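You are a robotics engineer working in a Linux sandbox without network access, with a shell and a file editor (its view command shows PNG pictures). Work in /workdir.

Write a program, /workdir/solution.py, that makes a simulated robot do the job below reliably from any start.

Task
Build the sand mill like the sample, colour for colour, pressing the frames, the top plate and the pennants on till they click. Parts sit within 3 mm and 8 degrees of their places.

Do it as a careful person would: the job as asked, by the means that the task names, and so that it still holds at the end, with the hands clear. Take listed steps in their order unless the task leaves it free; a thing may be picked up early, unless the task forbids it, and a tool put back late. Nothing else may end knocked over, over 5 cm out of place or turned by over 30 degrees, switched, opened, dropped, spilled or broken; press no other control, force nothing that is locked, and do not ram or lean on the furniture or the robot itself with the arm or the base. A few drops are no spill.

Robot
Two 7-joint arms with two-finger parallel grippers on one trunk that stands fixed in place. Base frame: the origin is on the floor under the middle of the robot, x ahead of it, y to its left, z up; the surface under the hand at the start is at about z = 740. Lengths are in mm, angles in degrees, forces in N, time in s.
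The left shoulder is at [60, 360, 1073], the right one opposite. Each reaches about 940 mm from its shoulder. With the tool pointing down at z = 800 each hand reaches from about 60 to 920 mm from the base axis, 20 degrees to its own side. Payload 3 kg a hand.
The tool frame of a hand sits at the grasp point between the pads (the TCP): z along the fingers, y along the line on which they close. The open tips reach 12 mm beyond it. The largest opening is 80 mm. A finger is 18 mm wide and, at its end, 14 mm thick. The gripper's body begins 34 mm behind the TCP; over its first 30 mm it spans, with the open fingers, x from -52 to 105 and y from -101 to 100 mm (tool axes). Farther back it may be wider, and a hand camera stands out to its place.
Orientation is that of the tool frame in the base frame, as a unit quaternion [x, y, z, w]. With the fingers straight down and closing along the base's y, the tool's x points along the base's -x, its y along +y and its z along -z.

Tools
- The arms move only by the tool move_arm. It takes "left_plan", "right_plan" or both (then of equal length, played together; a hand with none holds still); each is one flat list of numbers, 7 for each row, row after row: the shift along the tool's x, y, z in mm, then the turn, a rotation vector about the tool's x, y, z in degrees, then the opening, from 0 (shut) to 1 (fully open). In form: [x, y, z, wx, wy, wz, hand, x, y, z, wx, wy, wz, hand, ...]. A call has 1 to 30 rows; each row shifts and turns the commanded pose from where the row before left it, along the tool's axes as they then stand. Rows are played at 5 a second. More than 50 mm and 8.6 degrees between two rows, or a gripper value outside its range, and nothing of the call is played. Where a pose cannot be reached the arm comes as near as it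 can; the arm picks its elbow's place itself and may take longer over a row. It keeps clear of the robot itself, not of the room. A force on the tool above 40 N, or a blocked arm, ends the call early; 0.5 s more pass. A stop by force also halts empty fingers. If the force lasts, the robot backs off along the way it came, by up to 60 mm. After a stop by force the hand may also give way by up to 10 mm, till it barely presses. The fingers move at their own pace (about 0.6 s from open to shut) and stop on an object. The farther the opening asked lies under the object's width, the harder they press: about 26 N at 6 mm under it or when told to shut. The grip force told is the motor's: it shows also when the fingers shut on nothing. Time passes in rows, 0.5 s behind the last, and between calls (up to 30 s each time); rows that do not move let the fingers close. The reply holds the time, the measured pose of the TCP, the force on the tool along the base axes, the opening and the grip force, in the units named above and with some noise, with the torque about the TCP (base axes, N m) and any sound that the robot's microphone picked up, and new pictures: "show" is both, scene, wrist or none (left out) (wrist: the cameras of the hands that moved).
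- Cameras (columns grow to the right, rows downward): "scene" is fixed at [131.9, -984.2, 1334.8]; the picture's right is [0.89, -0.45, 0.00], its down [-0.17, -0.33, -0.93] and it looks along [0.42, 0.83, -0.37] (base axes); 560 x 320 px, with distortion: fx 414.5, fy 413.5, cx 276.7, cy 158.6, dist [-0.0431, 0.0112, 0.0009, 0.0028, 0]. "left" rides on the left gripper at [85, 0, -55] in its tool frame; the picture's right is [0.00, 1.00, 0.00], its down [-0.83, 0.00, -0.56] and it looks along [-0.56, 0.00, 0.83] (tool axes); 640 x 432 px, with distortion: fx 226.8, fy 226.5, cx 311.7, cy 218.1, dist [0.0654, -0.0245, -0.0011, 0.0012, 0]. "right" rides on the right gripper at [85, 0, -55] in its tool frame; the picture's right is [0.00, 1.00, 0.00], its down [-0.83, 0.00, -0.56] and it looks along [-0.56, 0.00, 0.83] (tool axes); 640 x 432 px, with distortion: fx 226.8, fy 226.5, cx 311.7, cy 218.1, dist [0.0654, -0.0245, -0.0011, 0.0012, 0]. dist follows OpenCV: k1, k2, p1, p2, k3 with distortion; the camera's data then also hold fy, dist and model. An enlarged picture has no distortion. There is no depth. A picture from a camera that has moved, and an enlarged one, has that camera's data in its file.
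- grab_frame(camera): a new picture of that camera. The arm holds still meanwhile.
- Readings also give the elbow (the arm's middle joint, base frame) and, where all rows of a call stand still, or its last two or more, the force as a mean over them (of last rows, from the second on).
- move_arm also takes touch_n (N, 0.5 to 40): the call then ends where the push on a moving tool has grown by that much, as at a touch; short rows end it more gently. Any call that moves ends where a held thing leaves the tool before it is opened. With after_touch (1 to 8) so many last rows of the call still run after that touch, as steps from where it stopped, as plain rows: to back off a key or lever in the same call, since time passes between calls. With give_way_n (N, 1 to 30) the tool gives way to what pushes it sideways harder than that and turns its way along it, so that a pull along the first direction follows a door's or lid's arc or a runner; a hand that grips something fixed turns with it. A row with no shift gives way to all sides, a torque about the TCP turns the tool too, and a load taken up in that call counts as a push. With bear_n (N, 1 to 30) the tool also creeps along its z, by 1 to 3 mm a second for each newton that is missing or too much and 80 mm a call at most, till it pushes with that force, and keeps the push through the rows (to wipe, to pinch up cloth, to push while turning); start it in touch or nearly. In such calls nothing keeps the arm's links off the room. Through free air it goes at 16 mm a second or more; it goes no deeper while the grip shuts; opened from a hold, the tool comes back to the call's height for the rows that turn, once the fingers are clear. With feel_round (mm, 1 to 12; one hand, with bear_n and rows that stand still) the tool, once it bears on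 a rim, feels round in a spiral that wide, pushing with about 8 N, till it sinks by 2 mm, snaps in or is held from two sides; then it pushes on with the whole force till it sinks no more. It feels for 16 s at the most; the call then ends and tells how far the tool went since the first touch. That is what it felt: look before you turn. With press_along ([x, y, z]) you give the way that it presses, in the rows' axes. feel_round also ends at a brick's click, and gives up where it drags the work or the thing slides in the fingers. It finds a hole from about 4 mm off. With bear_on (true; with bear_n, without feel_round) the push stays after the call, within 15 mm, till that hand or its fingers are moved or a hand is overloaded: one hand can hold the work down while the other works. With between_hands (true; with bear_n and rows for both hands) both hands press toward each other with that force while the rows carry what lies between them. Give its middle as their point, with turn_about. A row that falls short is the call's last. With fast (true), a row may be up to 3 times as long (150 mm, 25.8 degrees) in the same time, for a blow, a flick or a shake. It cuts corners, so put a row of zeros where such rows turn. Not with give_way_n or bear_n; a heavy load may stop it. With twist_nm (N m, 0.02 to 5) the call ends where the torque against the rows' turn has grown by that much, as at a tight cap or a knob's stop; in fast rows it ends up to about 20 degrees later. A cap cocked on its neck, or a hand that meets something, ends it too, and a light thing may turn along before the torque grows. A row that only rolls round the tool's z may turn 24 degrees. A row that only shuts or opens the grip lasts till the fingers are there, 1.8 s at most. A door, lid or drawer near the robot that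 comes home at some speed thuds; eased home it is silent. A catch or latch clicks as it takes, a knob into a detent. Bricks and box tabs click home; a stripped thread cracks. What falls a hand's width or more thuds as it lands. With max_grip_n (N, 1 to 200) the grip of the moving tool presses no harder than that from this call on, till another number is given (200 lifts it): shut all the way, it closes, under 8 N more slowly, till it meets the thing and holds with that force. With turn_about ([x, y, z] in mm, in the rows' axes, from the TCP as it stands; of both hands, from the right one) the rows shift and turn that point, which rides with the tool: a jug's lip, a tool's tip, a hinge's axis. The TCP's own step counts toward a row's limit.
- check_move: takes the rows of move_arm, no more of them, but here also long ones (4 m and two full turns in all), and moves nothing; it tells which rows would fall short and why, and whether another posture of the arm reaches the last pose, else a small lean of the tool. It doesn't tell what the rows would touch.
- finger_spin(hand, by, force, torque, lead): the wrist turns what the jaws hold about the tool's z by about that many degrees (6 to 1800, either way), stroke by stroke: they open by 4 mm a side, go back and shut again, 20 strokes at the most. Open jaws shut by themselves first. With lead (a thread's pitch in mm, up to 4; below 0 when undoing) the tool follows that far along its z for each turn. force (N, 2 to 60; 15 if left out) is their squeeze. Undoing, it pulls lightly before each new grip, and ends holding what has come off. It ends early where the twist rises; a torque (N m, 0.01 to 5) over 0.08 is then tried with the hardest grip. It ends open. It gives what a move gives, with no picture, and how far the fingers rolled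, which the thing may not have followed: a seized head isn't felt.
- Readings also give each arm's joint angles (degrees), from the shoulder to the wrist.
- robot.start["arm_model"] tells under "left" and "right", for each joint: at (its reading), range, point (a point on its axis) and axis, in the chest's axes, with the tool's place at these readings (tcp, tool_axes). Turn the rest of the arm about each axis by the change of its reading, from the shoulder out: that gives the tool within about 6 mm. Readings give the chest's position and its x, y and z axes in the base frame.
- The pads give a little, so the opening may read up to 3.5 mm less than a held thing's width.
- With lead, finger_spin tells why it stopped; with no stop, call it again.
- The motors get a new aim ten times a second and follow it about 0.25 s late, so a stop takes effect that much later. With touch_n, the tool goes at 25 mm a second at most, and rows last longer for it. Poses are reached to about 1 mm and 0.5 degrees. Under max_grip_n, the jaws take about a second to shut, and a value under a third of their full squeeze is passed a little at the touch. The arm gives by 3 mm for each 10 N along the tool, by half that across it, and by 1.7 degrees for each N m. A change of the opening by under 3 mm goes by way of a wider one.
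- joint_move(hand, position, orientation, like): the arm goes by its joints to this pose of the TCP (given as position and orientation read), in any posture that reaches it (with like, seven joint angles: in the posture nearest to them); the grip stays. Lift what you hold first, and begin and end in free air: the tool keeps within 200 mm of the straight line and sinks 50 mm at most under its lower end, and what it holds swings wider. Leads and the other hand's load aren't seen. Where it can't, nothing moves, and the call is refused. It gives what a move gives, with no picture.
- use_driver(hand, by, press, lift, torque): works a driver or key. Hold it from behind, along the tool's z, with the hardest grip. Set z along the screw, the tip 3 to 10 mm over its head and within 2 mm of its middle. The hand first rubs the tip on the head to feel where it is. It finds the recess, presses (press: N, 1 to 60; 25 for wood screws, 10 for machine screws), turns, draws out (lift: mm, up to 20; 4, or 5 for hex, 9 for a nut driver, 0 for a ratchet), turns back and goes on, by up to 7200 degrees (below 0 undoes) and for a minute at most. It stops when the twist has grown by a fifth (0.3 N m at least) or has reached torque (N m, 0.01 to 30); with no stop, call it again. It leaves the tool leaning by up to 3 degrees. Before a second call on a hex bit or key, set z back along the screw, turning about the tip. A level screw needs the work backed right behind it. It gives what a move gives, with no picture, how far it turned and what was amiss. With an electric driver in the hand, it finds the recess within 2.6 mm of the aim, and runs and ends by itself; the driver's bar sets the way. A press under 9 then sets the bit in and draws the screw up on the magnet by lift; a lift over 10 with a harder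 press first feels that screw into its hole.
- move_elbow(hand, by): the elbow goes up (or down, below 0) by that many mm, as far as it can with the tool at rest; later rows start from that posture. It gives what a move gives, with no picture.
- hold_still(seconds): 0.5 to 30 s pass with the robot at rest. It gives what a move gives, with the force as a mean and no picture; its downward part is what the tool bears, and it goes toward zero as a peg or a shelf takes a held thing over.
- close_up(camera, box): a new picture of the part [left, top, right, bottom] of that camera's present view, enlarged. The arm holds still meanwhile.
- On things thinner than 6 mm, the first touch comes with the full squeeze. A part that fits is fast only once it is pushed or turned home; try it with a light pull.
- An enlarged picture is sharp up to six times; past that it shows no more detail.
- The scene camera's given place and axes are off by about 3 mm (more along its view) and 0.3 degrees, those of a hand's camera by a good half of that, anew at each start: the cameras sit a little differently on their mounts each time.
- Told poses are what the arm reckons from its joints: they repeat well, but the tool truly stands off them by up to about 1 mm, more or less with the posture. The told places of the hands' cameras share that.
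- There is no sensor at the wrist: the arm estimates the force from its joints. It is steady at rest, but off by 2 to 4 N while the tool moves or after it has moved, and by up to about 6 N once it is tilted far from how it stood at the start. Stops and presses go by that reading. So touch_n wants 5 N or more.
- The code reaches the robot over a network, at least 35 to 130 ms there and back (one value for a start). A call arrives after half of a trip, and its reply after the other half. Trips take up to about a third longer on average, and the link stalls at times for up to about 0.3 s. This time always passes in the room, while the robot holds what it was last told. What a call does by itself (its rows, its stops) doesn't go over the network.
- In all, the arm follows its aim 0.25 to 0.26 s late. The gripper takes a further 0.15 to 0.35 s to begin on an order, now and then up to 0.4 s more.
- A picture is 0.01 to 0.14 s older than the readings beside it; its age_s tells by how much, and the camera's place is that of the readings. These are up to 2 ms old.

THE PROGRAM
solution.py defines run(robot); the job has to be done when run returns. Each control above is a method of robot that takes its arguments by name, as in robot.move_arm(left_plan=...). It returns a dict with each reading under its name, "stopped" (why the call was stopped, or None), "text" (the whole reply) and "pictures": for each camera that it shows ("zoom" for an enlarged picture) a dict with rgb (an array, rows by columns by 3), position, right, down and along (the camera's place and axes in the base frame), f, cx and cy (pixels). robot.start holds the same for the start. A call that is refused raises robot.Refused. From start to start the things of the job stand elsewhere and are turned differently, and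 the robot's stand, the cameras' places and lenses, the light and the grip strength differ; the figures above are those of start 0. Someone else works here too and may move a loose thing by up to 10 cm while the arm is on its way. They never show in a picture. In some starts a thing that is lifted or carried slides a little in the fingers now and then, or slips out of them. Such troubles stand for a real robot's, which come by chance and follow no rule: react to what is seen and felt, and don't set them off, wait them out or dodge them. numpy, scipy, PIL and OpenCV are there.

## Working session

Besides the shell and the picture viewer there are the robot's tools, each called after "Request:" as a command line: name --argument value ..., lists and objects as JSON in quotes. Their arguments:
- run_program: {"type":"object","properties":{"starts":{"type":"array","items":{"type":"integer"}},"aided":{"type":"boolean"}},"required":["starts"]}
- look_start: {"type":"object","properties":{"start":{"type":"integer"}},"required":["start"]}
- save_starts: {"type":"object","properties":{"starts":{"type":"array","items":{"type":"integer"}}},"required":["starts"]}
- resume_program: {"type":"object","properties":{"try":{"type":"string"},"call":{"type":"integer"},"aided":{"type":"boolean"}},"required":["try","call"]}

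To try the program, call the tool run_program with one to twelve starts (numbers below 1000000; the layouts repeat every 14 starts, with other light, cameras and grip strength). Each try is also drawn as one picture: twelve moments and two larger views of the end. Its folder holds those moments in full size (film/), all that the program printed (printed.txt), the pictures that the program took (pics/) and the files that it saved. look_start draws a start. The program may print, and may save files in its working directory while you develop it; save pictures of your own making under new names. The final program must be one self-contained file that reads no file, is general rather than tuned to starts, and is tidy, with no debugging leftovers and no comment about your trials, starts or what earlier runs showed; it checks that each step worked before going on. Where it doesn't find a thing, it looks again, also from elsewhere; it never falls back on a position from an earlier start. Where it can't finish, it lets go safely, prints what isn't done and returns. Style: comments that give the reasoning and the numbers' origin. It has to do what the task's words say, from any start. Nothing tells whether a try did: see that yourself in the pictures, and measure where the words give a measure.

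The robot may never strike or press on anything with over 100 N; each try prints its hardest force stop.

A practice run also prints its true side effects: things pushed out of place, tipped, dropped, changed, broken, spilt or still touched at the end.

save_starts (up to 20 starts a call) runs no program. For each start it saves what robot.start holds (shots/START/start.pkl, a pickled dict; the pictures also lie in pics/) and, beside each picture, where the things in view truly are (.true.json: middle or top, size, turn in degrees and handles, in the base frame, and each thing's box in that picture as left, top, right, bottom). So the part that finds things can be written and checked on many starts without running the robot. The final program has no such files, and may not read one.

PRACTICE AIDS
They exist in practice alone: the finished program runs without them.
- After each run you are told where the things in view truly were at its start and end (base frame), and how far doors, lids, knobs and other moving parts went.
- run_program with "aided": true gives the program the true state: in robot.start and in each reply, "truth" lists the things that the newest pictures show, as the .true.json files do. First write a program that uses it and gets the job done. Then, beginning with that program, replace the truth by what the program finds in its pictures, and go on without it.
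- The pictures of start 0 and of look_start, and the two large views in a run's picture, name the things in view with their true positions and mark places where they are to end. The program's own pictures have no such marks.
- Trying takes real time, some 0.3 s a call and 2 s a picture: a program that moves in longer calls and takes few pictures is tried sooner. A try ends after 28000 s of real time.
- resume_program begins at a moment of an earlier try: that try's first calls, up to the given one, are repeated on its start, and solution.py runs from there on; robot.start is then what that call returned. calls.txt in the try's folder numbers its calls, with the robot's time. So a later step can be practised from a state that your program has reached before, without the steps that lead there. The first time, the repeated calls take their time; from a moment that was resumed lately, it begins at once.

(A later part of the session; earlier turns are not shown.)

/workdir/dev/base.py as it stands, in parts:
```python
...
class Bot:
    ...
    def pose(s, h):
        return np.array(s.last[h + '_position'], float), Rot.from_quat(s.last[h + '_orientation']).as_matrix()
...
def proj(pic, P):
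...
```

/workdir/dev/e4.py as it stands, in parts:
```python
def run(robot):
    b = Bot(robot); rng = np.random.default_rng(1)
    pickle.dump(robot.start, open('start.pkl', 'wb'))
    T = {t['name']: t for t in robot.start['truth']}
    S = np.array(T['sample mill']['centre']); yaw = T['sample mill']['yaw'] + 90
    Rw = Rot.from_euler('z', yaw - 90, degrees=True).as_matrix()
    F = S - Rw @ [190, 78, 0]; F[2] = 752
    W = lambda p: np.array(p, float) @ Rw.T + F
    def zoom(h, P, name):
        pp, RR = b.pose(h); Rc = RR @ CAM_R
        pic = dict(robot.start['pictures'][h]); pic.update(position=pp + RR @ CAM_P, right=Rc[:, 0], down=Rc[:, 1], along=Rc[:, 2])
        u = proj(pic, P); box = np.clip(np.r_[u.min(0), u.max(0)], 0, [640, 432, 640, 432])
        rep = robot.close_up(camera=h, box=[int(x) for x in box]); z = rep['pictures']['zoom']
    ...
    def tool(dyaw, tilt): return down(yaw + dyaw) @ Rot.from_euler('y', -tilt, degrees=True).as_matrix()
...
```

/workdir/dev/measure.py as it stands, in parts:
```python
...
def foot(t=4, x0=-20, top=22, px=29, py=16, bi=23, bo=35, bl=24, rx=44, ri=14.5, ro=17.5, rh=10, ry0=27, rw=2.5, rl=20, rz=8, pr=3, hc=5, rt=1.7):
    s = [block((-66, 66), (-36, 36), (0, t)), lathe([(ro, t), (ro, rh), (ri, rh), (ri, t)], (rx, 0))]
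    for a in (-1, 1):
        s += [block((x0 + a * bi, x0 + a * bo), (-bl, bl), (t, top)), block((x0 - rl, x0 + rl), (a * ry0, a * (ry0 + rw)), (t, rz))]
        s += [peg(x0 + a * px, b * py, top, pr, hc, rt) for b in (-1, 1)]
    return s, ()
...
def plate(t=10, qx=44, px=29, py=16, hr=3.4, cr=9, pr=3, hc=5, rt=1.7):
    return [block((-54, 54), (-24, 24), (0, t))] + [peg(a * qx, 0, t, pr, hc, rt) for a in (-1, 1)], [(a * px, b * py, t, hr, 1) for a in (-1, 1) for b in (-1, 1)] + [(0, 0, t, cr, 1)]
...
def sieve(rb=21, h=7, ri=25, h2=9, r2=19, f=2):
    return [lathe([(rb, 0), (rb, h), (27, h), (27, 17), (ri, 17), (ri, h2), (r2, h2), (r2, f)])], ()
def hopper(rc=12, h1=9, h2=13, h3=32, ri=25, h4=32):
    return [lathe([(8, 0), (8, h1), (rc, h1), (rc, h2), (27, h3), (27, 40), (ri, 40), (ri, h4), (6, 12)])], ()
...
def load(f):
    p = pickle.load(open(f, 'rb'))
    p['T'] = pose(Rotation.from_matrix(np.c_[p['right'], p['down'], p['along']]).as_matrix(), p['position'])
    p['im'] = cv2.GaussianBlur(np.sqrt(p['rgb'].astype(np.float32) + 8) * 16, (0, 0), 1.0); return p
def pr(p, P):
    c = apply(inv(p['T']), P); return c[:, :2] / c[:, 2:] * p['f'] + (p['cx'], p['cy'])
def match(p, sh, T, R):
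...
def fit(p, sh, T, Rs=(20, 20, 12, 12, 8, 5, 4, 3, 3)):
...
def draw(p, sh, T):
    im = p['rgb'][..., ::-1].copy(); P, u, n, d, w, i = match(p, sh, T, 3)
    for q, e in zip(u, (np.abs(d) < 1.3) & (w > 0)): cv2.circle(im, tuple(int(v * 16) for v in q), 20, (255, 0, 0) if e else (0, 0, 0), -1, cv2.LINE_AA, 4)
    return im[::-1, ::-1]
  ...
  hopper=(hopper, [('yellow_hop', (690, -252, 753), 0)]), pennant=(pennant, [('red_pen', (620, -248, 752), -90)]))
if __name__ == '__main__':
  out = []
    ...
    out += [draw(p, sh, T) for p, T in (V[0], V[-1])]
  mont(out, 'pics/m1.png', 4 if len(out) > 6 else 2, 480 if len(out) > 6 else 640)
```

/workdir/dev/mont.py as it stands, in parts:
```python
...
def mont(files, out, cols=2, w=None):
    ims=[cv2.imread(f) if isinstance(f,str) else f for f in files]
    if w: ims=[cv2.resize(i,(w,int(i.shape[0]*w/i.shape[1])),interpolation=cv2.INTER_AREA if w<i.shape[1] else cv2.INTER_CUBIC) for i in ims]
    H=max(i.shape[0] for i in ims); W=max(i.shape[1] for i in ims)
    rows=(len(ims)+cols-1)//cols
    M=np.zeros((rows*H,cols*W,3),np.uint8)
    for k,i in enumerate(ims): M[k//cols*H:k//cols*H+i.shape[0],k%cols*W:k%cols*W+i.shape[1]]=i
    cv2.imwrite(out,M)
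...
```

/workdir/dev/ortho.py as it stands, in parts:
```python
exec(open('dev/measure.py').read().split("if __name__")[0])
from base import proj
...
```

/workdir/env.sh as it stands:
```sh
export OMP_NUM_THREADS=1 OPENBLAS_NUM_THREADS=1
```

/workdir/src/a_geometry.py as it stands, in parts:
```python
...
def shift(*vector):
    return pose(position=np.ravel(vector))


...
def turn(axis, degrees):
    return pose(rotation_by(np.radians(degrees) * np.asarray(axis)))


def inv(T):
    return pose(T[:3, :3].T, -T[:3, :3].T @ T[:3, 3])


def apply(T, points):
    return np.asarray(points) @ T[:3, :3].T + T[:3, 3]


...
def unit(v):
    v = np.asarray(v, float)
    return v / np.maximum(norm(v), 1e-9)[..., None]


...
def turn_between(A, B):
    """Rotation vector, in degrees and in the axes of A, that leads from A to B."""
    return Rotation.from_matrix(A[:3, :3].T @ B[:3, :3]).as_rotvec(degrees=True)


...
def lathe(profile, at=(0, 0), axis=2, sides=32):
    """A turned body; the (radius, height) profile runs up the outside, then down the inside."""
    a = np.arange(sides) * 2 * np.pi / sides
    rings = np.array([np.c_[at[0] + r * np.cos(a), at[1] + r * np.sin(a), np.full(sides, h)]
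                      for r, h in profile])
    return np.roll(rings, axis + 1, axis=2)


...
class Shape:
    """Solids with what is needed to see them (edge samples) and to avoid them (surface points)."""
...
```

```bash
cd /workdir && . ./env.sh; cat > dev/fing2.py <<'EOF'
exec(open('dev/measure.py').read().split("if __name__")[0])
CAM = pose(np.array([[0, 1, 0], [-0.8271, 0, -0.5621], [-0.5621, 0, 0.8271]]).T, (85, 0, -55))
class Lines:
    def __init__(s, segs):
        s.edge = np.vstack([np.linspace(a, b, 20) for a, b in segs]); s.tangent = np.vstack([[unit(np.subtract(b, a))] * 20 for a, b in segs]); s.centre = np.zeros(3); s.length=np.ones(len(s.edge))
    def edges_seen(s, eye): return np.arange(len(s.edge)), None
def pads(gap, w=8.2, zt=10.8, zb=-3.7):
    segs = []
    for s in (-1, 1):
        y = lambda v: s * (gap / 2 + v)
        segs += [((8.75, y(w), zb + 1.5), (8.75, y(w), zt - 1.5)), ((8.75, y(3), zt), (8.75, y(w - .7), zt)), ((-8.75, y(2), zb), (-8.75, y(5.5), zb))]
    return Lines(segs)
def fitt(p, sh):
    t = np.zeros(3)
    for R in (40, 30, 20, 10, 6, 4, 3):
        P, u, n, d, w0, i = match(p, sh, shift(t), R)
        J = np.array([((pr(p, P + .01 * e) - u) * n).sum(1) * 100 for e in np.eye(3)]).T; x = np.zeros(3)
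        for _ in range(8):
            w = w0**3 / (1 + ((d - J @ x) / (R / 4)) ** 2); x = np.linalg.solve(J.T @ (J * w[:, None]) + np.eye(3)*.1, J.T @ (w * d))
        t += x
    return t, np.median((d - J @ x).reshape(-1, 20), axis=1)
def truthF(d):
    st = pickle.load(open(d + 'start.pkl', 'rb')); t = [t for t in st['truth'] if t['name'] == 'sample mill'][0]
    return shift(t['centre'][0], t['centre'][1], 752) @ turn(Z, t['yaw']) @ shift(-190, -78, 0)
def peg(x, y, z, *a): return lathe([(3, z), (3, z + 4), (1.6, z + 7.5)], (x, y), sides=12)
if __name__ == '__main__':
  fs = Shape(*foot(py=15, ri=14.8, ry0=26.3, rw=2.8, rz=7.3))
  ims=[]
  for s in (14, 15, 17, 19, 21, 22, 24, 25, 26):
    d = f'runs/006_start{s}/'; F = truthF(d)
    for h in ('left', 'right'):
        ts = []
        for k in ('fo', 'fs'):
            p = load(d + f'{k}_{h}.pkl'); p['T'] = CAM; t, res = fitt(p, pads(p['gap'])); ts.append(t)
            if s in (14,15) and h=='left': ims.append(draw(p,pads(p['gap']),shift(t))); print(res, p['gap'])
        out = []; mounts=[]
        for k in range(3):
            p = load(d + f'foot_{h}_{k}.pkl'); tool = pose(p['tool'][1], p['tool'][0]); mounts.append((inv(tool) @ p['T'])[:3, 3]-CAM[:3,3])
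            p['T'] = shift(-tool[:3, :3] @ ts[0]) @ p['T']
            E = inv(F) @ fit(p, fs, F, (10, 8, 6, 4, 3, 3)); out += [apply(E, (-20, 0, 22)) - (-20, 0, 22)]
        np.set_printoptions(precision=1)
        print(s, h[0], ts[0], ts[1] - ts[0], '|', *out, '|', np.mean(mounts,0), np.ptp(mounts,axis=0).max().round(2))
  mont(ims,'pics/m1.png',2)
EOF
python3 dev/fing2.py
```

```text
[ 0.02 -1.28 -0.45 -0.02 -0.27 -0.36] 80.1
[-0.55 -0.78  0.45  0.76  0.2  -0.32] 0.0
14 l [1.6 1.1 0. ] [-0.1  0.  -0. ] | [-1.5  1.1 -1.5] [-2.9 -0.2 -2.4] [ 1.4  0.2 -3.5] | [0.5 0.  0.2] 1.47
14 r [ 0.2  0.5 -1.9] [ 0.  -0.  -0.1] | [-0.5  1.5 -2.8] [-2.6  0.7 -3.4] [-0.9  1.8 -3. ] | [0.1 0.3 0.6] 0.43
[0.  0.7 0.6 0.  0.6 0.8] 80.0
[-0.8 -0.5  0.4  0.7  0.5 -0.1] 0.0
15 l [0.3 0.7 0.9] [-0.2  0.   0.1] | [-0.7  2.6 -1.2] [-2.7  2.3 -2.4] [ 1.9  2.1 -3.8] | [-0.3 -0.3  0.2] 1.01
15 r [ 2.1  0.4 -2.8] [ 0.   0.  -0.1] | [-1.2  1.8 -1.9] [-3.3  0.3 -2.6] [ 1.3  0.4 -3.5] | [ 0.1 -0.1  0.3] 0.56
17 l [ 1.9  1.9 -3.1] [-0.2  0.  -0.1] | [-1.4  2.1 -1.1] [-3.7  1.  -1.8] [ 0.7  1.  -2.9] | [0.1 0.6 0.1] 1.86
17 r [2.3 0.1 0.1] [-0.4  0.1  0.2] | [ 0.4  3.6 -1.6] [-1.9  2.9 -2.5] [ 2.9  2.6 -3.7] | [-0.1  0.   0.5] 0.82
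19 l [ 2.6 -0.7 -3. ] [-0.2  0.1  0.2] | [-1.8  1.8 -1.6] [-3.5  0.3 -2.6] [ 1.1  0.8 -3.2] | [0.3 0.6 0.2] 1.9
19 r [ 3.5 -0.9 -2.7] [-0.2 -0.   0. ] | [-0.6  2.3 -3.5] [-2.8  1.5 -4.3] [ 1.9  1.3 -5. ] | [-0.1  0.1  0.7] 1.36
21 l [ 1.9 -0.7 -2.4] [-0.   0.1  0. ] | [-1.8  3.  -1.4] [-3.5  2.  -2.7] [ 1.2  1.9 -3.4] | [-0.4 -0.   0.3] 1.75
21 r [ 4.6 -0.2 -3.1] [-0.1  0.1 -0. ] | [-1.4  2.2 -2.3] [-3.3  1.1 -3.3] [ 1.4  1.  -4. ] | [ 0.1 -0.4  0.7] 1.01
22 l [ 3.9  2.2 -2.2] [-0.4 -0.   0.2] | [-0.9  2.5 -1.6] [-2.2  1.4 -2.8] [ 2.   1.6 -3.4] | [-0.4 -0.2  0.1] 1.07
22 r [ 1.2  0.8 -3.8] [ 0.1 -0.1 -0.1] | [-0.6  2.1 -1.3] [-2.9  1.  -2.4] [ 1.9  0.8 -3.4] | [ 0.  -0.3  0.5] 0.59
24 l [ 0.9 -0.2 -1.9] [-0.2  0.1  0. ] | [ 0.2  1.1 -1.8] [-2.   0.3 -2.4] [ 2.6  0.  -3.6] | [ 0.4 -0.4  0. ] 1.69
24 r [ 2.9 -1.6 -4.1] [ 0.  0. -0.] | [-0.9  1.2 -2.5] [-3.3  0.2 -3.4] [ 1.5 -0.2 -4.6] | [ 0.2 -0.   0.6] 0.7
25 l [ 2.   0.9 -4.6] [ 0.1  0.1 -0.1] | [-1.   2.1 -0.9] [-2.6  0.8 -1.8] [ 1.4  1.1 -2.5] | [0.2 0.5 0.2] 1.11
25 r [-0.2 -0.9 -2.2] [ 0.   0.1 -0.1] | [-1.2  2.5 -1.5] [-3.4  1.3 -2.6] [ 1.4  1.6 -3.2] | [0.  0.1 0.4] 0.63
26 l [ 2.2  0.4 -4.4] [ 0.3  0.1 -0.3] | [ 0.   2.4 -1.4] [-1.8  1.1 -2.3] [ 2.7  1.5 -3.2] | [-0.1 -0.6  0.2] 1.42
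26 r [ 0.5  1.  -1.2] [ 0.  -0.1 -0.2] | [-1.3  2.  -1.4] [-2.9  0.5 -2.5] [ 1.8  1.3 -3.5] | [ 0.2 -0.2  0.5] 0.71
```

```bash
cd /workdir && . ./env.sh; cat > dev/t.py <<'EOF'
exec(open('dev/fing2.py').read().split("if __name__ == '__main__':\n  fs")[0])
from base import proj
np.set_printoptions(precision=2)
def edge(p, P, prj):
    u = prj(P).astype(np.float32); g = cv2.remap(p['im'], u[None, :, 0], u[None, :, 1], cv2.INTER_CUBIC)[0].mean(1)
    m = (g[:30].mean() + g[-30:].mean()) / 2
    return P[np.argmax(g > m), 1]
for g in (1, .6, .3, 0):
    z = load(D + f'fingz_{g}.pkl'); z['T'] = CAM; w = load(D + f'fing_{g}.pkl'); w.update(position=CAM[:3, 3], right=CAM[:3, 0], down=CAM[:3, 1], along=CAM[:3, 2])
    o = []
    for p, prj in ((z, lambda P: pr(z, P)), (w, lambda P: proj(w, P))):
        e = [edge(p, np.linspace((8.75, s * (g * 40.7 + 5) - 1.8, 3), (8.75, s * (g * 40.7 + 11) - 1.8, 3), 300), prj) for s in (-1, 1)]; o += [(e[1] - e[0]) / 2, (e[1] + e[0]) / 2]
    print(g, np.array(o))
# bias of good models with told cameras
models = dict(plate=(Shape(*plate(py=15)), 9), hopper=(Shape(*hopper(rc=13,h2=12,h3=30)), 20), sieve=(Shape(*sieve(rb=22,r2=20.6)), 8.5))
for s in (14, 15, 17, 19, 21, 22, 24, 25, 26):
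    d = f'runs/006_start{s}/'; st = pickle.load(open(d + 'start.pkl', 'rb')); out=[]
    for f in sorted(glob.glob(d + 'part_*')):
        t = st['truth'][int(f[:-4].split('_')[-1])]; k = t['name'].split()[-1]
        if k not in models: continue
        p = load(f); q = load(d + f"fo_{p['hand']}.pkl"); q['T'] = CAM; tt, _ = fitt(q, pads(q['gap']))
        T0 = shift(np.array(t['centre']) - (0, 0, models[k][1])) @ turn(Z, t['yaw'])
        T = fit(p, models[k][0], T0, (14, 10, 8, 6, 4, 3, 3)); e = p['tool'][1].T @ (T - T0)[:3, 3]
        out.append(f"{k[0]}{p['hand'][0]} {np.round(e - tt,1)}")
    print(s, *out)
EOF
python3 dev/t.py
```

```text
1 [47.36 -0.14 49.   -1.93]
0.6 [33.13 -1.78 33.15 -1.92]
0.3 [21.24 -1.8  21.17 -1.93]
0 [ 8.28 -1.81  8.22 -1.93]
14 pl [-0.8  0.3  4.2] pl [-0.9  1.6  4.5] hr [-0.7 -0.8  4. ] sr [-0.8 -0.8  3.6]
15 pl [-4.2 -0.7  3.7] hr [-1.4  0.3  3. ] sr [-1.7  0.1  3.1]
17 pl [-2.  -0.5  3.7] pl [-2.1  0.5  4.4] sl [-1.8  0.   2. ] hr [-3.5 -1.6  3.1] sr [-4.  -1.5  2.8]
19 pl [-1.7  0.7  4.8] pl [-2.3  1.4  5. ] hr [-2.5 -1.7  3.9] sr [-3.7 -1.3  6.8]
21 pl [-2.9 -1.1  4.7] hr [-4.2  1.   5.3] sr [-4.4 -0.3  0.2]
22 pl [-2.2 -0.7  4.6] pl [-2.2 -0.2  5.1] sl [-2.6 -0.   3.6] hr [-2.1 -0.4  1.9]
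24 pl [-0.4 -2.1  4.4] pl [-1.  -1.1  5.7] hr [-1.6 -2.8  7.7] sr [-6.2  1.9  8.3]
25 pl [-2.7 -0.5  2.9] pl [-2.2 -0.3  2.5] hr [-2.4  1.1  5.3] sr [-1.4  1.   3.1]
26 pl [-2.9 -1.2  4.6] hr [-2.4  1.1  3.2] sr [-2.4  1.2  2.5]
```

```bash
cd /workdir && . ./env.sh; sed -i 's/def pads(gap, w=8.2, zt=10.8, zb=-3.7)/def pads(gap, w=9.45, zt=10.6, zb=-4.2)/; s/8\.75/9.0/g; s/^    segs = \[\]/    segs = []; gap = gap if gap > 1 else -2/' dev/fing2.py; python3 dev/fing2.py | grep '|' | cut -d'|' -f1,2; python3 dev/t.py | tail -9
```

```text
14 l [-0.6  1.1  1.9] [-0.2  0.1  0. ] | [-1.4 -1.2  0.2] [-0.9 -0.9 -0.6] [-0.7 -0.6 -1.7] 
14 r [-2.   0.5 -0.1] [ 0.2 -0.1 -0.2] | [-0.5 -0.9 -1.1] [-0.5 -0.1 -1.6] [-0.7 -0.4 -1.2] 
15 l [-1.9  0.7  2.8] [-0.1 -0.   0. ] | [-0.7  1.4  0.1] [-0.7  1.3 -0.5] [-0.2  1.3 -1.9] 
15 r [-0.1  0.4 -1. ] [ 0.2 -0.  -0.1] | [-1.2 -0.6 -0.3] [-1.3 -0.4 -0.8] [-0.7 -0.3 -1.7] 
17 l [-0.3  1.9 -1.3] [-0.1  0.1 -0.1] | [-1.4 -0.2  0.5] [-1.7  0.3  0. ] [-1.4  0.2 -1.1] 
17 r [0.1 0.1 2. ] [-0.3  0.   0.1] | [0.4 1.3 0.1] [ 0.1  2.1 -0.6] [ 0.9  1.8 -1.8] 
19 l [ 0.4 -0.7 -1.2] [0.  0.2 0. ] | [-1.8 -0.5 -0. ] [-1.4 -0.5 -0.7] [-0.9  0.  -1.4] 
19 r [ 1.4 -0.9 -0.9] [-0.  -0.1 -0.1] | [-0.6  0.  -1.8] [-0.8  0.7 -2.5] [-0.1  0.5 -3.2] 
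21 l [-0.3 -0.7 -0.6] [ 0.2  0.2 -0.1] | [-1.9  0.8  0.2] [-1.6  1.1 -0.9] [-0.9  1.3 -1.6] 
21 r [ 2.5 -0.2 -1.3] [-0.  0. -0.] | [-1.4 -0.1 -0.7] [-1.4  0.4 -1.6] [-0.6  0.2 -2.2] 
22 l [ 1.7  2.2 -0.4] [-1.   0.   0.5] | [-0.9  0.2  0. ] [-0.2  0.7 -1. ] [ 0.   0.8 -1.6] 
22 r [-1.   0.8 -2. ] [ 0.2 -0.1 -0.2] | [-0.6 -0.3  0.2] [-0.8  0.3 -0.6] [-0.2  0.  -1.6] 
24 l [-1.3 -0.2 -0. ] [-0.2  0.1  0. ] | [ 0.2 -1.2 -0.2] [ 0.  -0.5 -0.6] [ 0.6 -0.7 -1.8] 
24 r [ 0.7 -1.6 -2.3] [ 0.1 -0.  -0.1] | [-0.8 -1.2 -0.6] [-1.3 -0.5 -1.7] [-0.5 -0.9 -2.8] 
25 l [-0.2  0.9 -2.8] [ 0.3  0.2 -0.2] | [-0.9 -0.2  0.7] [-0.6  0.1 -0.1] [-0.6  0.4 -0.8] 
25 r [-2.4 -0.9 -0.4] [ 0.2  0.  -0.2] | [-1.3  0.1  0.1] [-1.3  0.5 -0.8] [-0.7  0.8 -1.4] 
26 l [ 0.   0.4 -2.6] [ 0.4  0.2 -0.3] | [0.  0.1 0.2] [ 0.2  0.3 -0.5] [ 0.6  0.7 -1.4] 
26 r [-1.7  1.   0.7] [ 0.1 -0.1 -0.2] | [-1.3 -0.4  0.2] [-0.9 -0.2 -0.7] [-0.3  0.6 -1.7] 
14 pl [1.3 0.3 2.3] pl [1.2 1.6 2.6] hr [ 1.5 -0.8  2.2] sr [ 1.4 -0.9  1.8]
15 pl [-2.  -0.7  1.8] hr [0.8 0.3 1.2] sr [0.5 0.1 1.3]
17 pl [ 0.2 -0.5  1.9] pl [0.1 0.5 2.6] sl [ 0.4 -0.   0.2] hr [-1.3 -1.6  1.2] sr [-1.8 -1.5  0.9]
19 pl [0.5 0.7 3. ] pl [-0.1  1.4  3.2] hr [-0.4 -1.7  2.1] sr [-1.5 -1.3  5. ]
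21 pl [-0.8 -1.1  2.8] hr [-2.1  1.   3.5] sr [-2.3 -0.3 -1.6]
22 pl [-0.1 -0.8  2.8] pl [-0.1 -0.2  3.3] sl [-0.5 -0.1  1.7] hr [ 0.1 -0.5  0.1]
24 pl [ 1.8 -2.1  2.5] pl [ 1.2 -1.   3.9] hr [ 0.5 -2.8  5.9] sr [-4.1  2.   6.5]
25 pl [-0.6 -0.6  1.1] pl [-0.  -0.4  0.8] hr [-0.2  1.2  3.5] sr [0.9 1.  1.3]
26 pl [-0.8 -1.2  2.8] hr [-0.2  1.1  1.3] sr [-0.2  1.1  0.6]
```

```bash
cd /workdir && . ./env.sh; cat > dev/t.py <<'EOF'
exec(open('dev/fing2.py').read().split("if __name__ == '__main__':\n  fs")[0])
H=np.zeros((256,360))
for f in glob.glob('runs/006_*/tile*.pkl')+glob.glob('runs/004_*/top.pkl')+glob.glob('runs/004_*/samp.pkl'):
    p=pickle.load(open(f,'rb')); h=cv2.cvtColor(cv2.GaussianBlur(p['rgb'].astype(np.float32)/255,(0,0),1),cv2.COLOR_RGB2HSV).reshape(-1,3)
    h=h[h[:,2]>.12]; H+=np.histogram2d(h[:,1],(h[:,0]+15)%360,(256,360),((0,1),(0,360)))[0]
im=cv2.applyColorMap((np.log1p(H/10)/np.log1p(H.max()/10)*255).astype(np.uint8),cv2.COLORMAP_TURBO); im=cv2.resize(im,(1440,512),interpolation=cv2.INTER_NEAREST)
for a in range(0,345,15): cv2.putText(im,str(a),((a+15)*4,505),0,.4,(255,255,255)); im[::6,(a+15)*4]=255
for s in range(10): im[int(s*51.2),::8]=255
mont([im,np.hstack([cv2.resize(pickle.load(open(f,'rb'))['rgb'][::-1,::-1,::-1],(480,326)) for f in ('runs/006_start21/tile_190_190.pkl','runs/006_start26/tile_190_190.pkl','runs/006_start22/tile_0_0.pkl')])],'pics/m1.png',1)
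cv2.imwrite('pics/m1.png',cv2.imread('pics/m1.png')[:840])
for s in (17,19):
  for k in range(3):
    p = load(f'runs/006_start{s}/foot_left_{k}.pkl'); tool = pose(p['tool'][1], p['tool'][0]); print(p['T'][:3,3]-(tool@CAM)[:3,3], turn_between(tool@CAM,p['T']))
print(p['keys'],p['box'],p['f'],p['cx'],p['cy'],p['rgb'].shape)
EOF
python3 dev/t.py
```

```text
[ 0.01  0.78 -0.31] [-0.16 -0.1   0.05]
[-0.3  1.   0.2] [-0.07 -0.16  0.03]
[ 0.04  1.1  -0.15] [-0.04  0.07  0.11]
[-0.5   1.2  -0.04] [-0.03 -0.07 -0.02]
[-0.17  0.85 -0.3 ] [ 0.08  0.02 -0.  ]
[-0.15  1.17 -0.24] [-0.17 -0.1   0.03]
['stopped', 'text', '2.15 times; it has an f, cx and cy of its own', 'truth', 'pictures'] [227.03 105.16 411.95 310.14] 486.8 304.9 239.2 (435, 640, 3)
```

View /workdir/pics/m1.png

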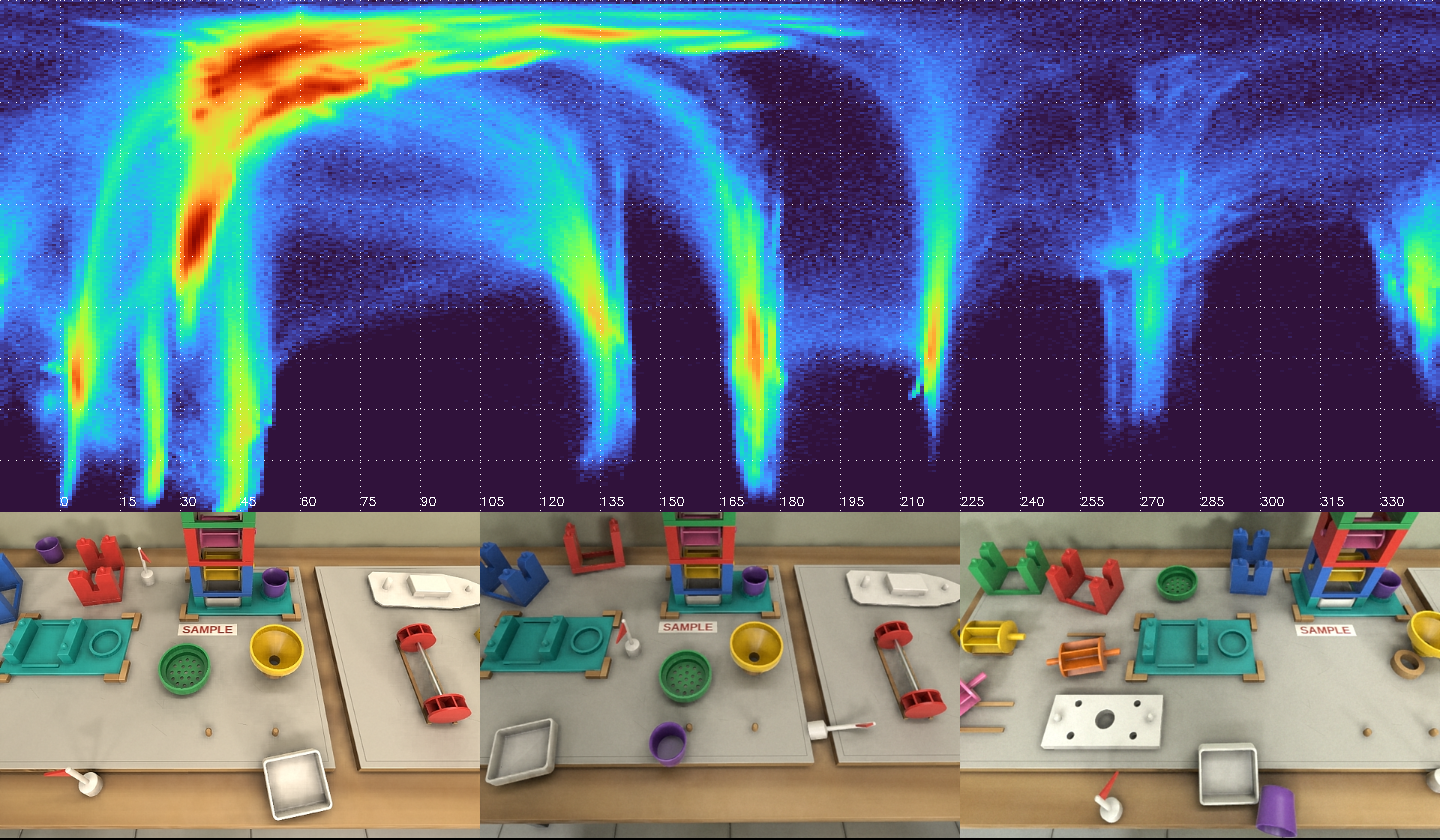

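```bash
cd /workdir && ls -la . src dev runs | head -100 && cat src/a_geometry.py
```

```text
.:
total 48
drwxr-xr-x  8 agent agent 4096 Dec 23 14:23 .
drwxr-xr-x 22 root  root  4096 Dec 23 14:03 ..
drwxr-xr-x  2 agent agent 4096 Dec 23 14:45 dev
-rw-r--r--  1 agent agent   48 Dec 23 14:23 env.sh
drwxr-xr-x  2 agent agent 4096 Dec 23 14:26 pics
drwxr-xr-x 27 agent agent 4096 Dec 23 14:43 runs
drwxr-xr-x 16 agent agent 4096 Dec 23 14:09 shots
-rw-r--r--  1 agent agent 6180 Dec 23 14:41 solution.py
drwxr-xr-x  2 agent agent 4096 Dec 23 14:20 src
drwxr-xr-x  3 agent agent 4096 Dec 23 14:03 start0

dev:
total 56
drwxr-xr-x 2 agent agent 4096 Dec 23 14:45 .
drwxr-xr-x 8 agent agent 4096 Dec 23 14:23 ..
-rw-r--r-- 1 agent agent 3379 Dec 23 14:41 base.py
-rw-r--r-- 1 agent agent 1145 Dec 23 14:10 e1.py
-rw-r--r-- 1 agent agent  789 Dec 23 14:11 e2.py
-rw-r--r-- 1 agent agent 3333 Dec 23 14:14 e3.py
-rw-r--r-- 1 agent agent 2801 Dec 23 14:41 e4.py
-rw-r--r-- 1 agent agent 1564 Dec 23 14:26 fing.py
-rw-r--r-- 1 agent agent 2595 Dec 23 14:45 fing2.py
-rw-r--r-- 1 agent agent 6561 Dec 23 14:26 measure.py
-rw-r--r-- 1 agent agent  632 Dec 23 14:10 mont.py
-rw-r--r-- 1 agent agent  742 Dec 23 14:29 ortho.py
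-rw-r--r-- 1 agent agent 1303 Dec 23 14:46 t.py

runs:
total 108
drwxr-xr-x 27 agent agent 4096 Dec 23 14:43 .
drwxr-xr-x  8 agent agent 4096 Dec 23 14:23 ..
drwxr-xr-x  3 agent agent 4096 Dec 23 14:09 002_start1
drwxr-xr-x  4 agent agent 4096 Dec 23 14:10 003_start2
drwxr-xr-x  4 agent agent 4096 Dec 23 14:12 004_start0
drwxr-xr-x  4 agent agent 4096 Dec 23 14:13 004_start1
drwxr-xr-x  4 agent agent 4096 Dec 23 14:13 004_start10
drwxr-xr-x  4 agent agent 4096 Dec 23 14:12 004_start11
drwxr-xr-x  4 agent agent 4096 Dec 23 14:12 004_start12
drwxr-xr-x  4 agent agent 4096 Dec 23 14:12 004_start3
drwxr-xr-x  4 agent agent 4096 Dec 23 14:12 004_start4
drwxr-xr-x  4 agent agent 4096 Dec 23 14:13 004_start5
drwxr-xr-x  4 agent agent 4096 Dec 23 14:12 004_start6
drwxr-xr-x  4 agent agent 4096 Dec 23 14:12 004_start7
drwxr-xr-x  4 agent agent 4096 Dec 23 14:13 004_start8
drwxr-xr-x  4 agent agent 4096 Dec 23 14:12 004_start9
drwxr-xr-x  4 agent agent 4096 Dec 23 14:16 005_start2
drwxr-xr-x  4 agent agent 4096 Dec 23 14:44 006_start14
drwxr-xr-x  4 agent agent 4096 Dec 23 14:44 006_start15
drwxr-xr-x  4 agent agent 4096 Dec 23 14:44 006_start17
drwxr-xr-x  4 agent agent 4096 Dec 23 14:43 006_start18
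drwxr-xr-x  4 agent agent 4096 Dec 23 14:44 006_start19
drwxr-xr-x  4 agent agent 4096 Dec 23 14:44 006_start21
drwxr-xr-x  4 agent agent 4096 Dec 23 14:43 006_start22
drwxr-xr-x  4 agent agent 4096 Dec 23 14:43 006_start24
drwxr-xr-x  4 agent agent 4096 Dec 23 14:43 006_start25
drwxr-xr-x  4 agent agent 4096 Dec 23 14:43 006_start26

src:
total 20
drwxr-xr-x 2 agent agent 4096 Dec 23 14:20 .
drwxr-xr-x 8 agent agent 4096 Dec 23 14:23 ..
-rw-r--r-- 1 agent agent 8513 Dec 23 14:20 a_geometry.py
"""Builds the toy sand mill like its sample.

Every part is found by fitting a small solid model to the hand cameras' pictures.  A grasp is then
chosen that suits both the place where the part lies and its seat on the mill; where there is none,
the part is first set down on a free spot in a better pose.  Before a part is seated, it and the mill
are measured again with the same camera, so that slips in the fingers and camera errors cancel.

Lengths are in mm, angles in degrees, forces in N.  Poses are 4 x 4 matrices.
"""
import itertools

import cv2
import numpy as np
from scipy.spatial import ConvexHull, Delaunay, cKDTree
from scipy.spatial.transform import Rotation

# ----------------------------------------------------------------------------------------------
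# Poses
# ----------------------------------------------------------------------------------------------

X, Y, Z = np.eye(3)


def pose(rotation=None, position=(0, 0, 0)):
    T = np.eye(4)
    if rotation is not None:
        T[:3, :3] = rotation
    T[:3, 3] = position
    return T


def shift(*vector):
    return pose(position=np.ravel(vector))


def rotation_by(vector):
    """Rotation matrix of a rotation vector in radians."""
    return cv2.Rodrigues(np.asarray(vector, float))[0]


def turn(axis, degrees):
    return pose(rotation_by(np.radians(degrees) * np.asarray(axis)))


def inv(T):
    return pose(T[:3, :3].T, -T[:3, :3].T @ T[:3, 3])


def apply(T, points):
    return np.asarray(points) @ T[:3, :3].T + T[:3, 3]


def norm(v):
    return np.linalg.norm(v, axis=-1)


def unit(v):
    v = np.asarray(v, float)
    return v / np.maximum(norm(v), 1e-9)[..., None]


def angle(a, b):
    return float(np.degrees(np.arccos(np.clip(unit(a) @ unit(b), -1, 1))))


def turn_between(A, B):
    """Rotation vector, in degrees and in the axes of A, that leads from A to B."""
    return Rotation.from_matrix(A[:3, :3].T @ B[:3, :3]).as_rotvec(degrees=True)


def swing(a, b):
    """The least rotation that takes direction a to direction b."""
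    axis = np.cross(a, b)
    if norm(axis) < 1e-6:
        axis = np.cross(a, X if abs(a[0]) < 0.9 else Y)
    return turn(unit(axis), angle(a, b))


def about(point, T):
    return shift(point) @ T @ shift(-np.asarray(point))


def blend(A, B, share):
    step = rotation_by(np.radians(turn_between(A, B)) * share)
    return pose(A[:3, :3] @ step, A[:3, 3] + share * (B[:3, 3] - A[:3, 3]))


def heading(v):
    return float(np.degrees(np.arctan2(v[1], v[0])))


def wrap(degrees):
    return (degrees + 180) % 360 - 180


# ----------------------------------------------------------------------------------------------
# Solid models.  A solid is a stack of closed rings of points, capped at both ends.
# ----------------------------------------------------------------------------------------------

def prism(outline, low, high, axis=2):
    """An anticlockwise outline, in the two axes that follow `axis`, drawn out along that axis."""
    rings = np.array([[(a, b, h) for a, b in outline] for h in (low, high)], float)
    return np.roll(rings, axis + 1, axis=2)


def block(x, y, z):
    (x0, x1), (y0, y1) = sorted(x), sorted(y)
    return prism([(x0, y0), (x1, y0), (x1, y1), (x0, y1)], *sorted(z))


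def lathe(profile, at=(0, 0), axis=2, sides=32):
    """A turned body; the (radius, height) profile runs up the outside, then down the inside."""
    a = np.arange(sides) * 2 * np.pi / sides
    rings = np.array([np.c_[at[0] + r * np.cos(a), at[1] + r * np.sin(a), np.full(sides, h)]
                      for r, h in profile])
    return np.roll(rings, axis + 1, axis=2)


def tray(half_x, half_y, profile):
    """Like lathe, but with the four quarters of each ring pulled apart to a rounded rectangle."""
    a = np.radians([q * 90 + k * 22.5 for q in range(4) for k in range(5)])
    corner = np.repeat([(1, 1), (-1, 1), (-1, -1), (1, -1)], 5, axis=0) * (half_x, half_y)
    return np.array([np.c_[corner + r * np.c_[np.cos(a), np.sin(a)], np.full(20, h)]
                     for r, h in profile])


def ring_normal(ring):
    return unit(np.cross(ring, np.roll(ring, -1, axis=0)).sum(axis=0))


def cap_triangles(ring):
    flat = (ring @ swing(Z, ring_normal(ring))[:3, :2]).astype(np.float32)
    return [ring[t] for t in Delaunay(flat).simplices
            if cv2.pointPolygonTest(flat, tuple(map(float, flat[t].mean(axis=0))), False) > 0]


def triangles_of(solids):
    triangles = []
    for rings in solids:
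        after = np.roll(rings, -1, axis=1)
        for corners in ((rings[:-1], after[:-1], after[1:]), (rings[:-1], after[1:], rings[1:])):
            triangles.extend(np.stack(corners, axis=2).reshape(-1, 3, 3))
        triangles += cap_triangles(rings[0]) + cap_triangles(rings[-1])
    return np.array(triangles)


def surface_points(triangles, spacing):
    points = []
    for a, b, c in triangles:
        n = int(np.ceil(1.5 * max(norm(b - a), norm(c - a), norm(c - b)) / spacing))
        i, j = np.triu_indices(n + 1)
        points.append(a + np.outer(i, b - a) / n + np.outer(j - i, c - a) / n)
    points = np.vstack([triangles.reshape(-1, 3)] + points)
    return points[np.unique(np.round(points / spacing), axis=0, return_index=True)[1]]


def hidden(points, eye, triangles, slack=0.6):
    """Which points lie, seen from eye, more than `slack` behind one of the triangles."""
    a, b, c = (triangles[:, k] - eye for k in range(3))
    sides = np.array([np.cross(b, c), np.cross(c, a), np.cross(a, b)])
    volume = np.einsum('ij,ij->i', a, sides[0])
    keep = np.abs(volume) > 1e-3
    rays = (points - eye).astype(np.float32)
    u, v, w = (rays @ (side[keep] / volume[keep, None]).T.astype(np.float32) for side in sides)
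    behind = u + v + w > (1 + slack / norm(rays))[:, None]
    return (behind & (np.minimum(np.minimum(u, v), w) > -1e-5)).any(axis=1)


class Shape:
    """Solids with what is needed to see them (edge samples) and to avoid them (surface points)."""

    def __init__(self, solids, circles=(), spacing=2.0):
        """`circles` are the rims of holes: (x, y, z, radius, +1 on a top face or -1 underneath)."""
        self.triangles = triangles_of(solids)
        self.points = surface_points(self.triangles, 2.5)
        corners = self.triangles.reshape(-1, 3)
        self.hull = corners[ConvexHull(corners).vertices]
        self.centre = (corners.min(axis=0) + corners.max(axis=0)) / 2
        self.radius = norm(corners - self.centre).max()
        edges = []                                   # start, end, normals of the two faces
        for rings in solids:
            after = np.roll(rings, -1, axis=1)
            faces = unit(np.cross(after[1:] - rings[:-1], rings[1:] - after[:-1]))
            ends = [np.broadcast_to(s * ring_normal(rings[k]), faces[:1].shape)
                    for s, k in ((-1, 0), (1, -1))]
            bands = np.concatenate([ends[0], faces, ends[1]])
            edges.append(np.stack([rings, after, bands[:-1], bands[1:]], axis=2))
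            edges.append(np.stack([rings[:-1], rings[1:], faces, np.roll(faces, 1, axis=1)], axis=2))
        for x, y, z, radius, side in circles:
            ring = lathe([(radius, z)], (x, y), sides=16 if radius < 5 else 32)[0]
            face = np.broadcast_to(side * Z, ring.shape)
            inward = unit((x, y, z) - ring)
            edges.append(np.stack([ring, np.roll(ring, -1, axis=0), face, inward], axis=1))
        edges = np.vstack([e.reshape(-1, 4, 3) for e in edges])
        length = norm(edges[:, 1] - edges[:, 0])
        count = np.maximum(1, np.round(length / spacing)).astype(int)
        share = np.concatenate([(np.arange(n) + 0.5) / n for n in count])
        start, end, self.face_a, self.face_b = np.repeat(edges, count, axis=0).transpose(1, 0, 2)
        self.edge = start + share[:, None] * (end - start)
        self.tangent = unit(end - start)
        self.length = np.repeat(length / count, count)
        self.sharp = np.einsum('ij,ij->i', self.face_a, self.face_b) < np.cos(np.radians(50))

    def edges_seen(self, eye):
        """Edge samples in sight from eye (in the shape's axes), and which of them are contours."""
        towards = eye - self.edge
        front_a = np.einsum('ij,ij->i', towards, self.face_a) > 0
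        front_b = np.einsum('ij,ij->i', towards, self.face_b) > 0
        contour = front_a != front_b
        index = np.flatnonzero(contour | (self.sharp & front_a))
        index = index[~hidden(self.edge[index], eye, self.triangles)]
        return index, contour[index]
```

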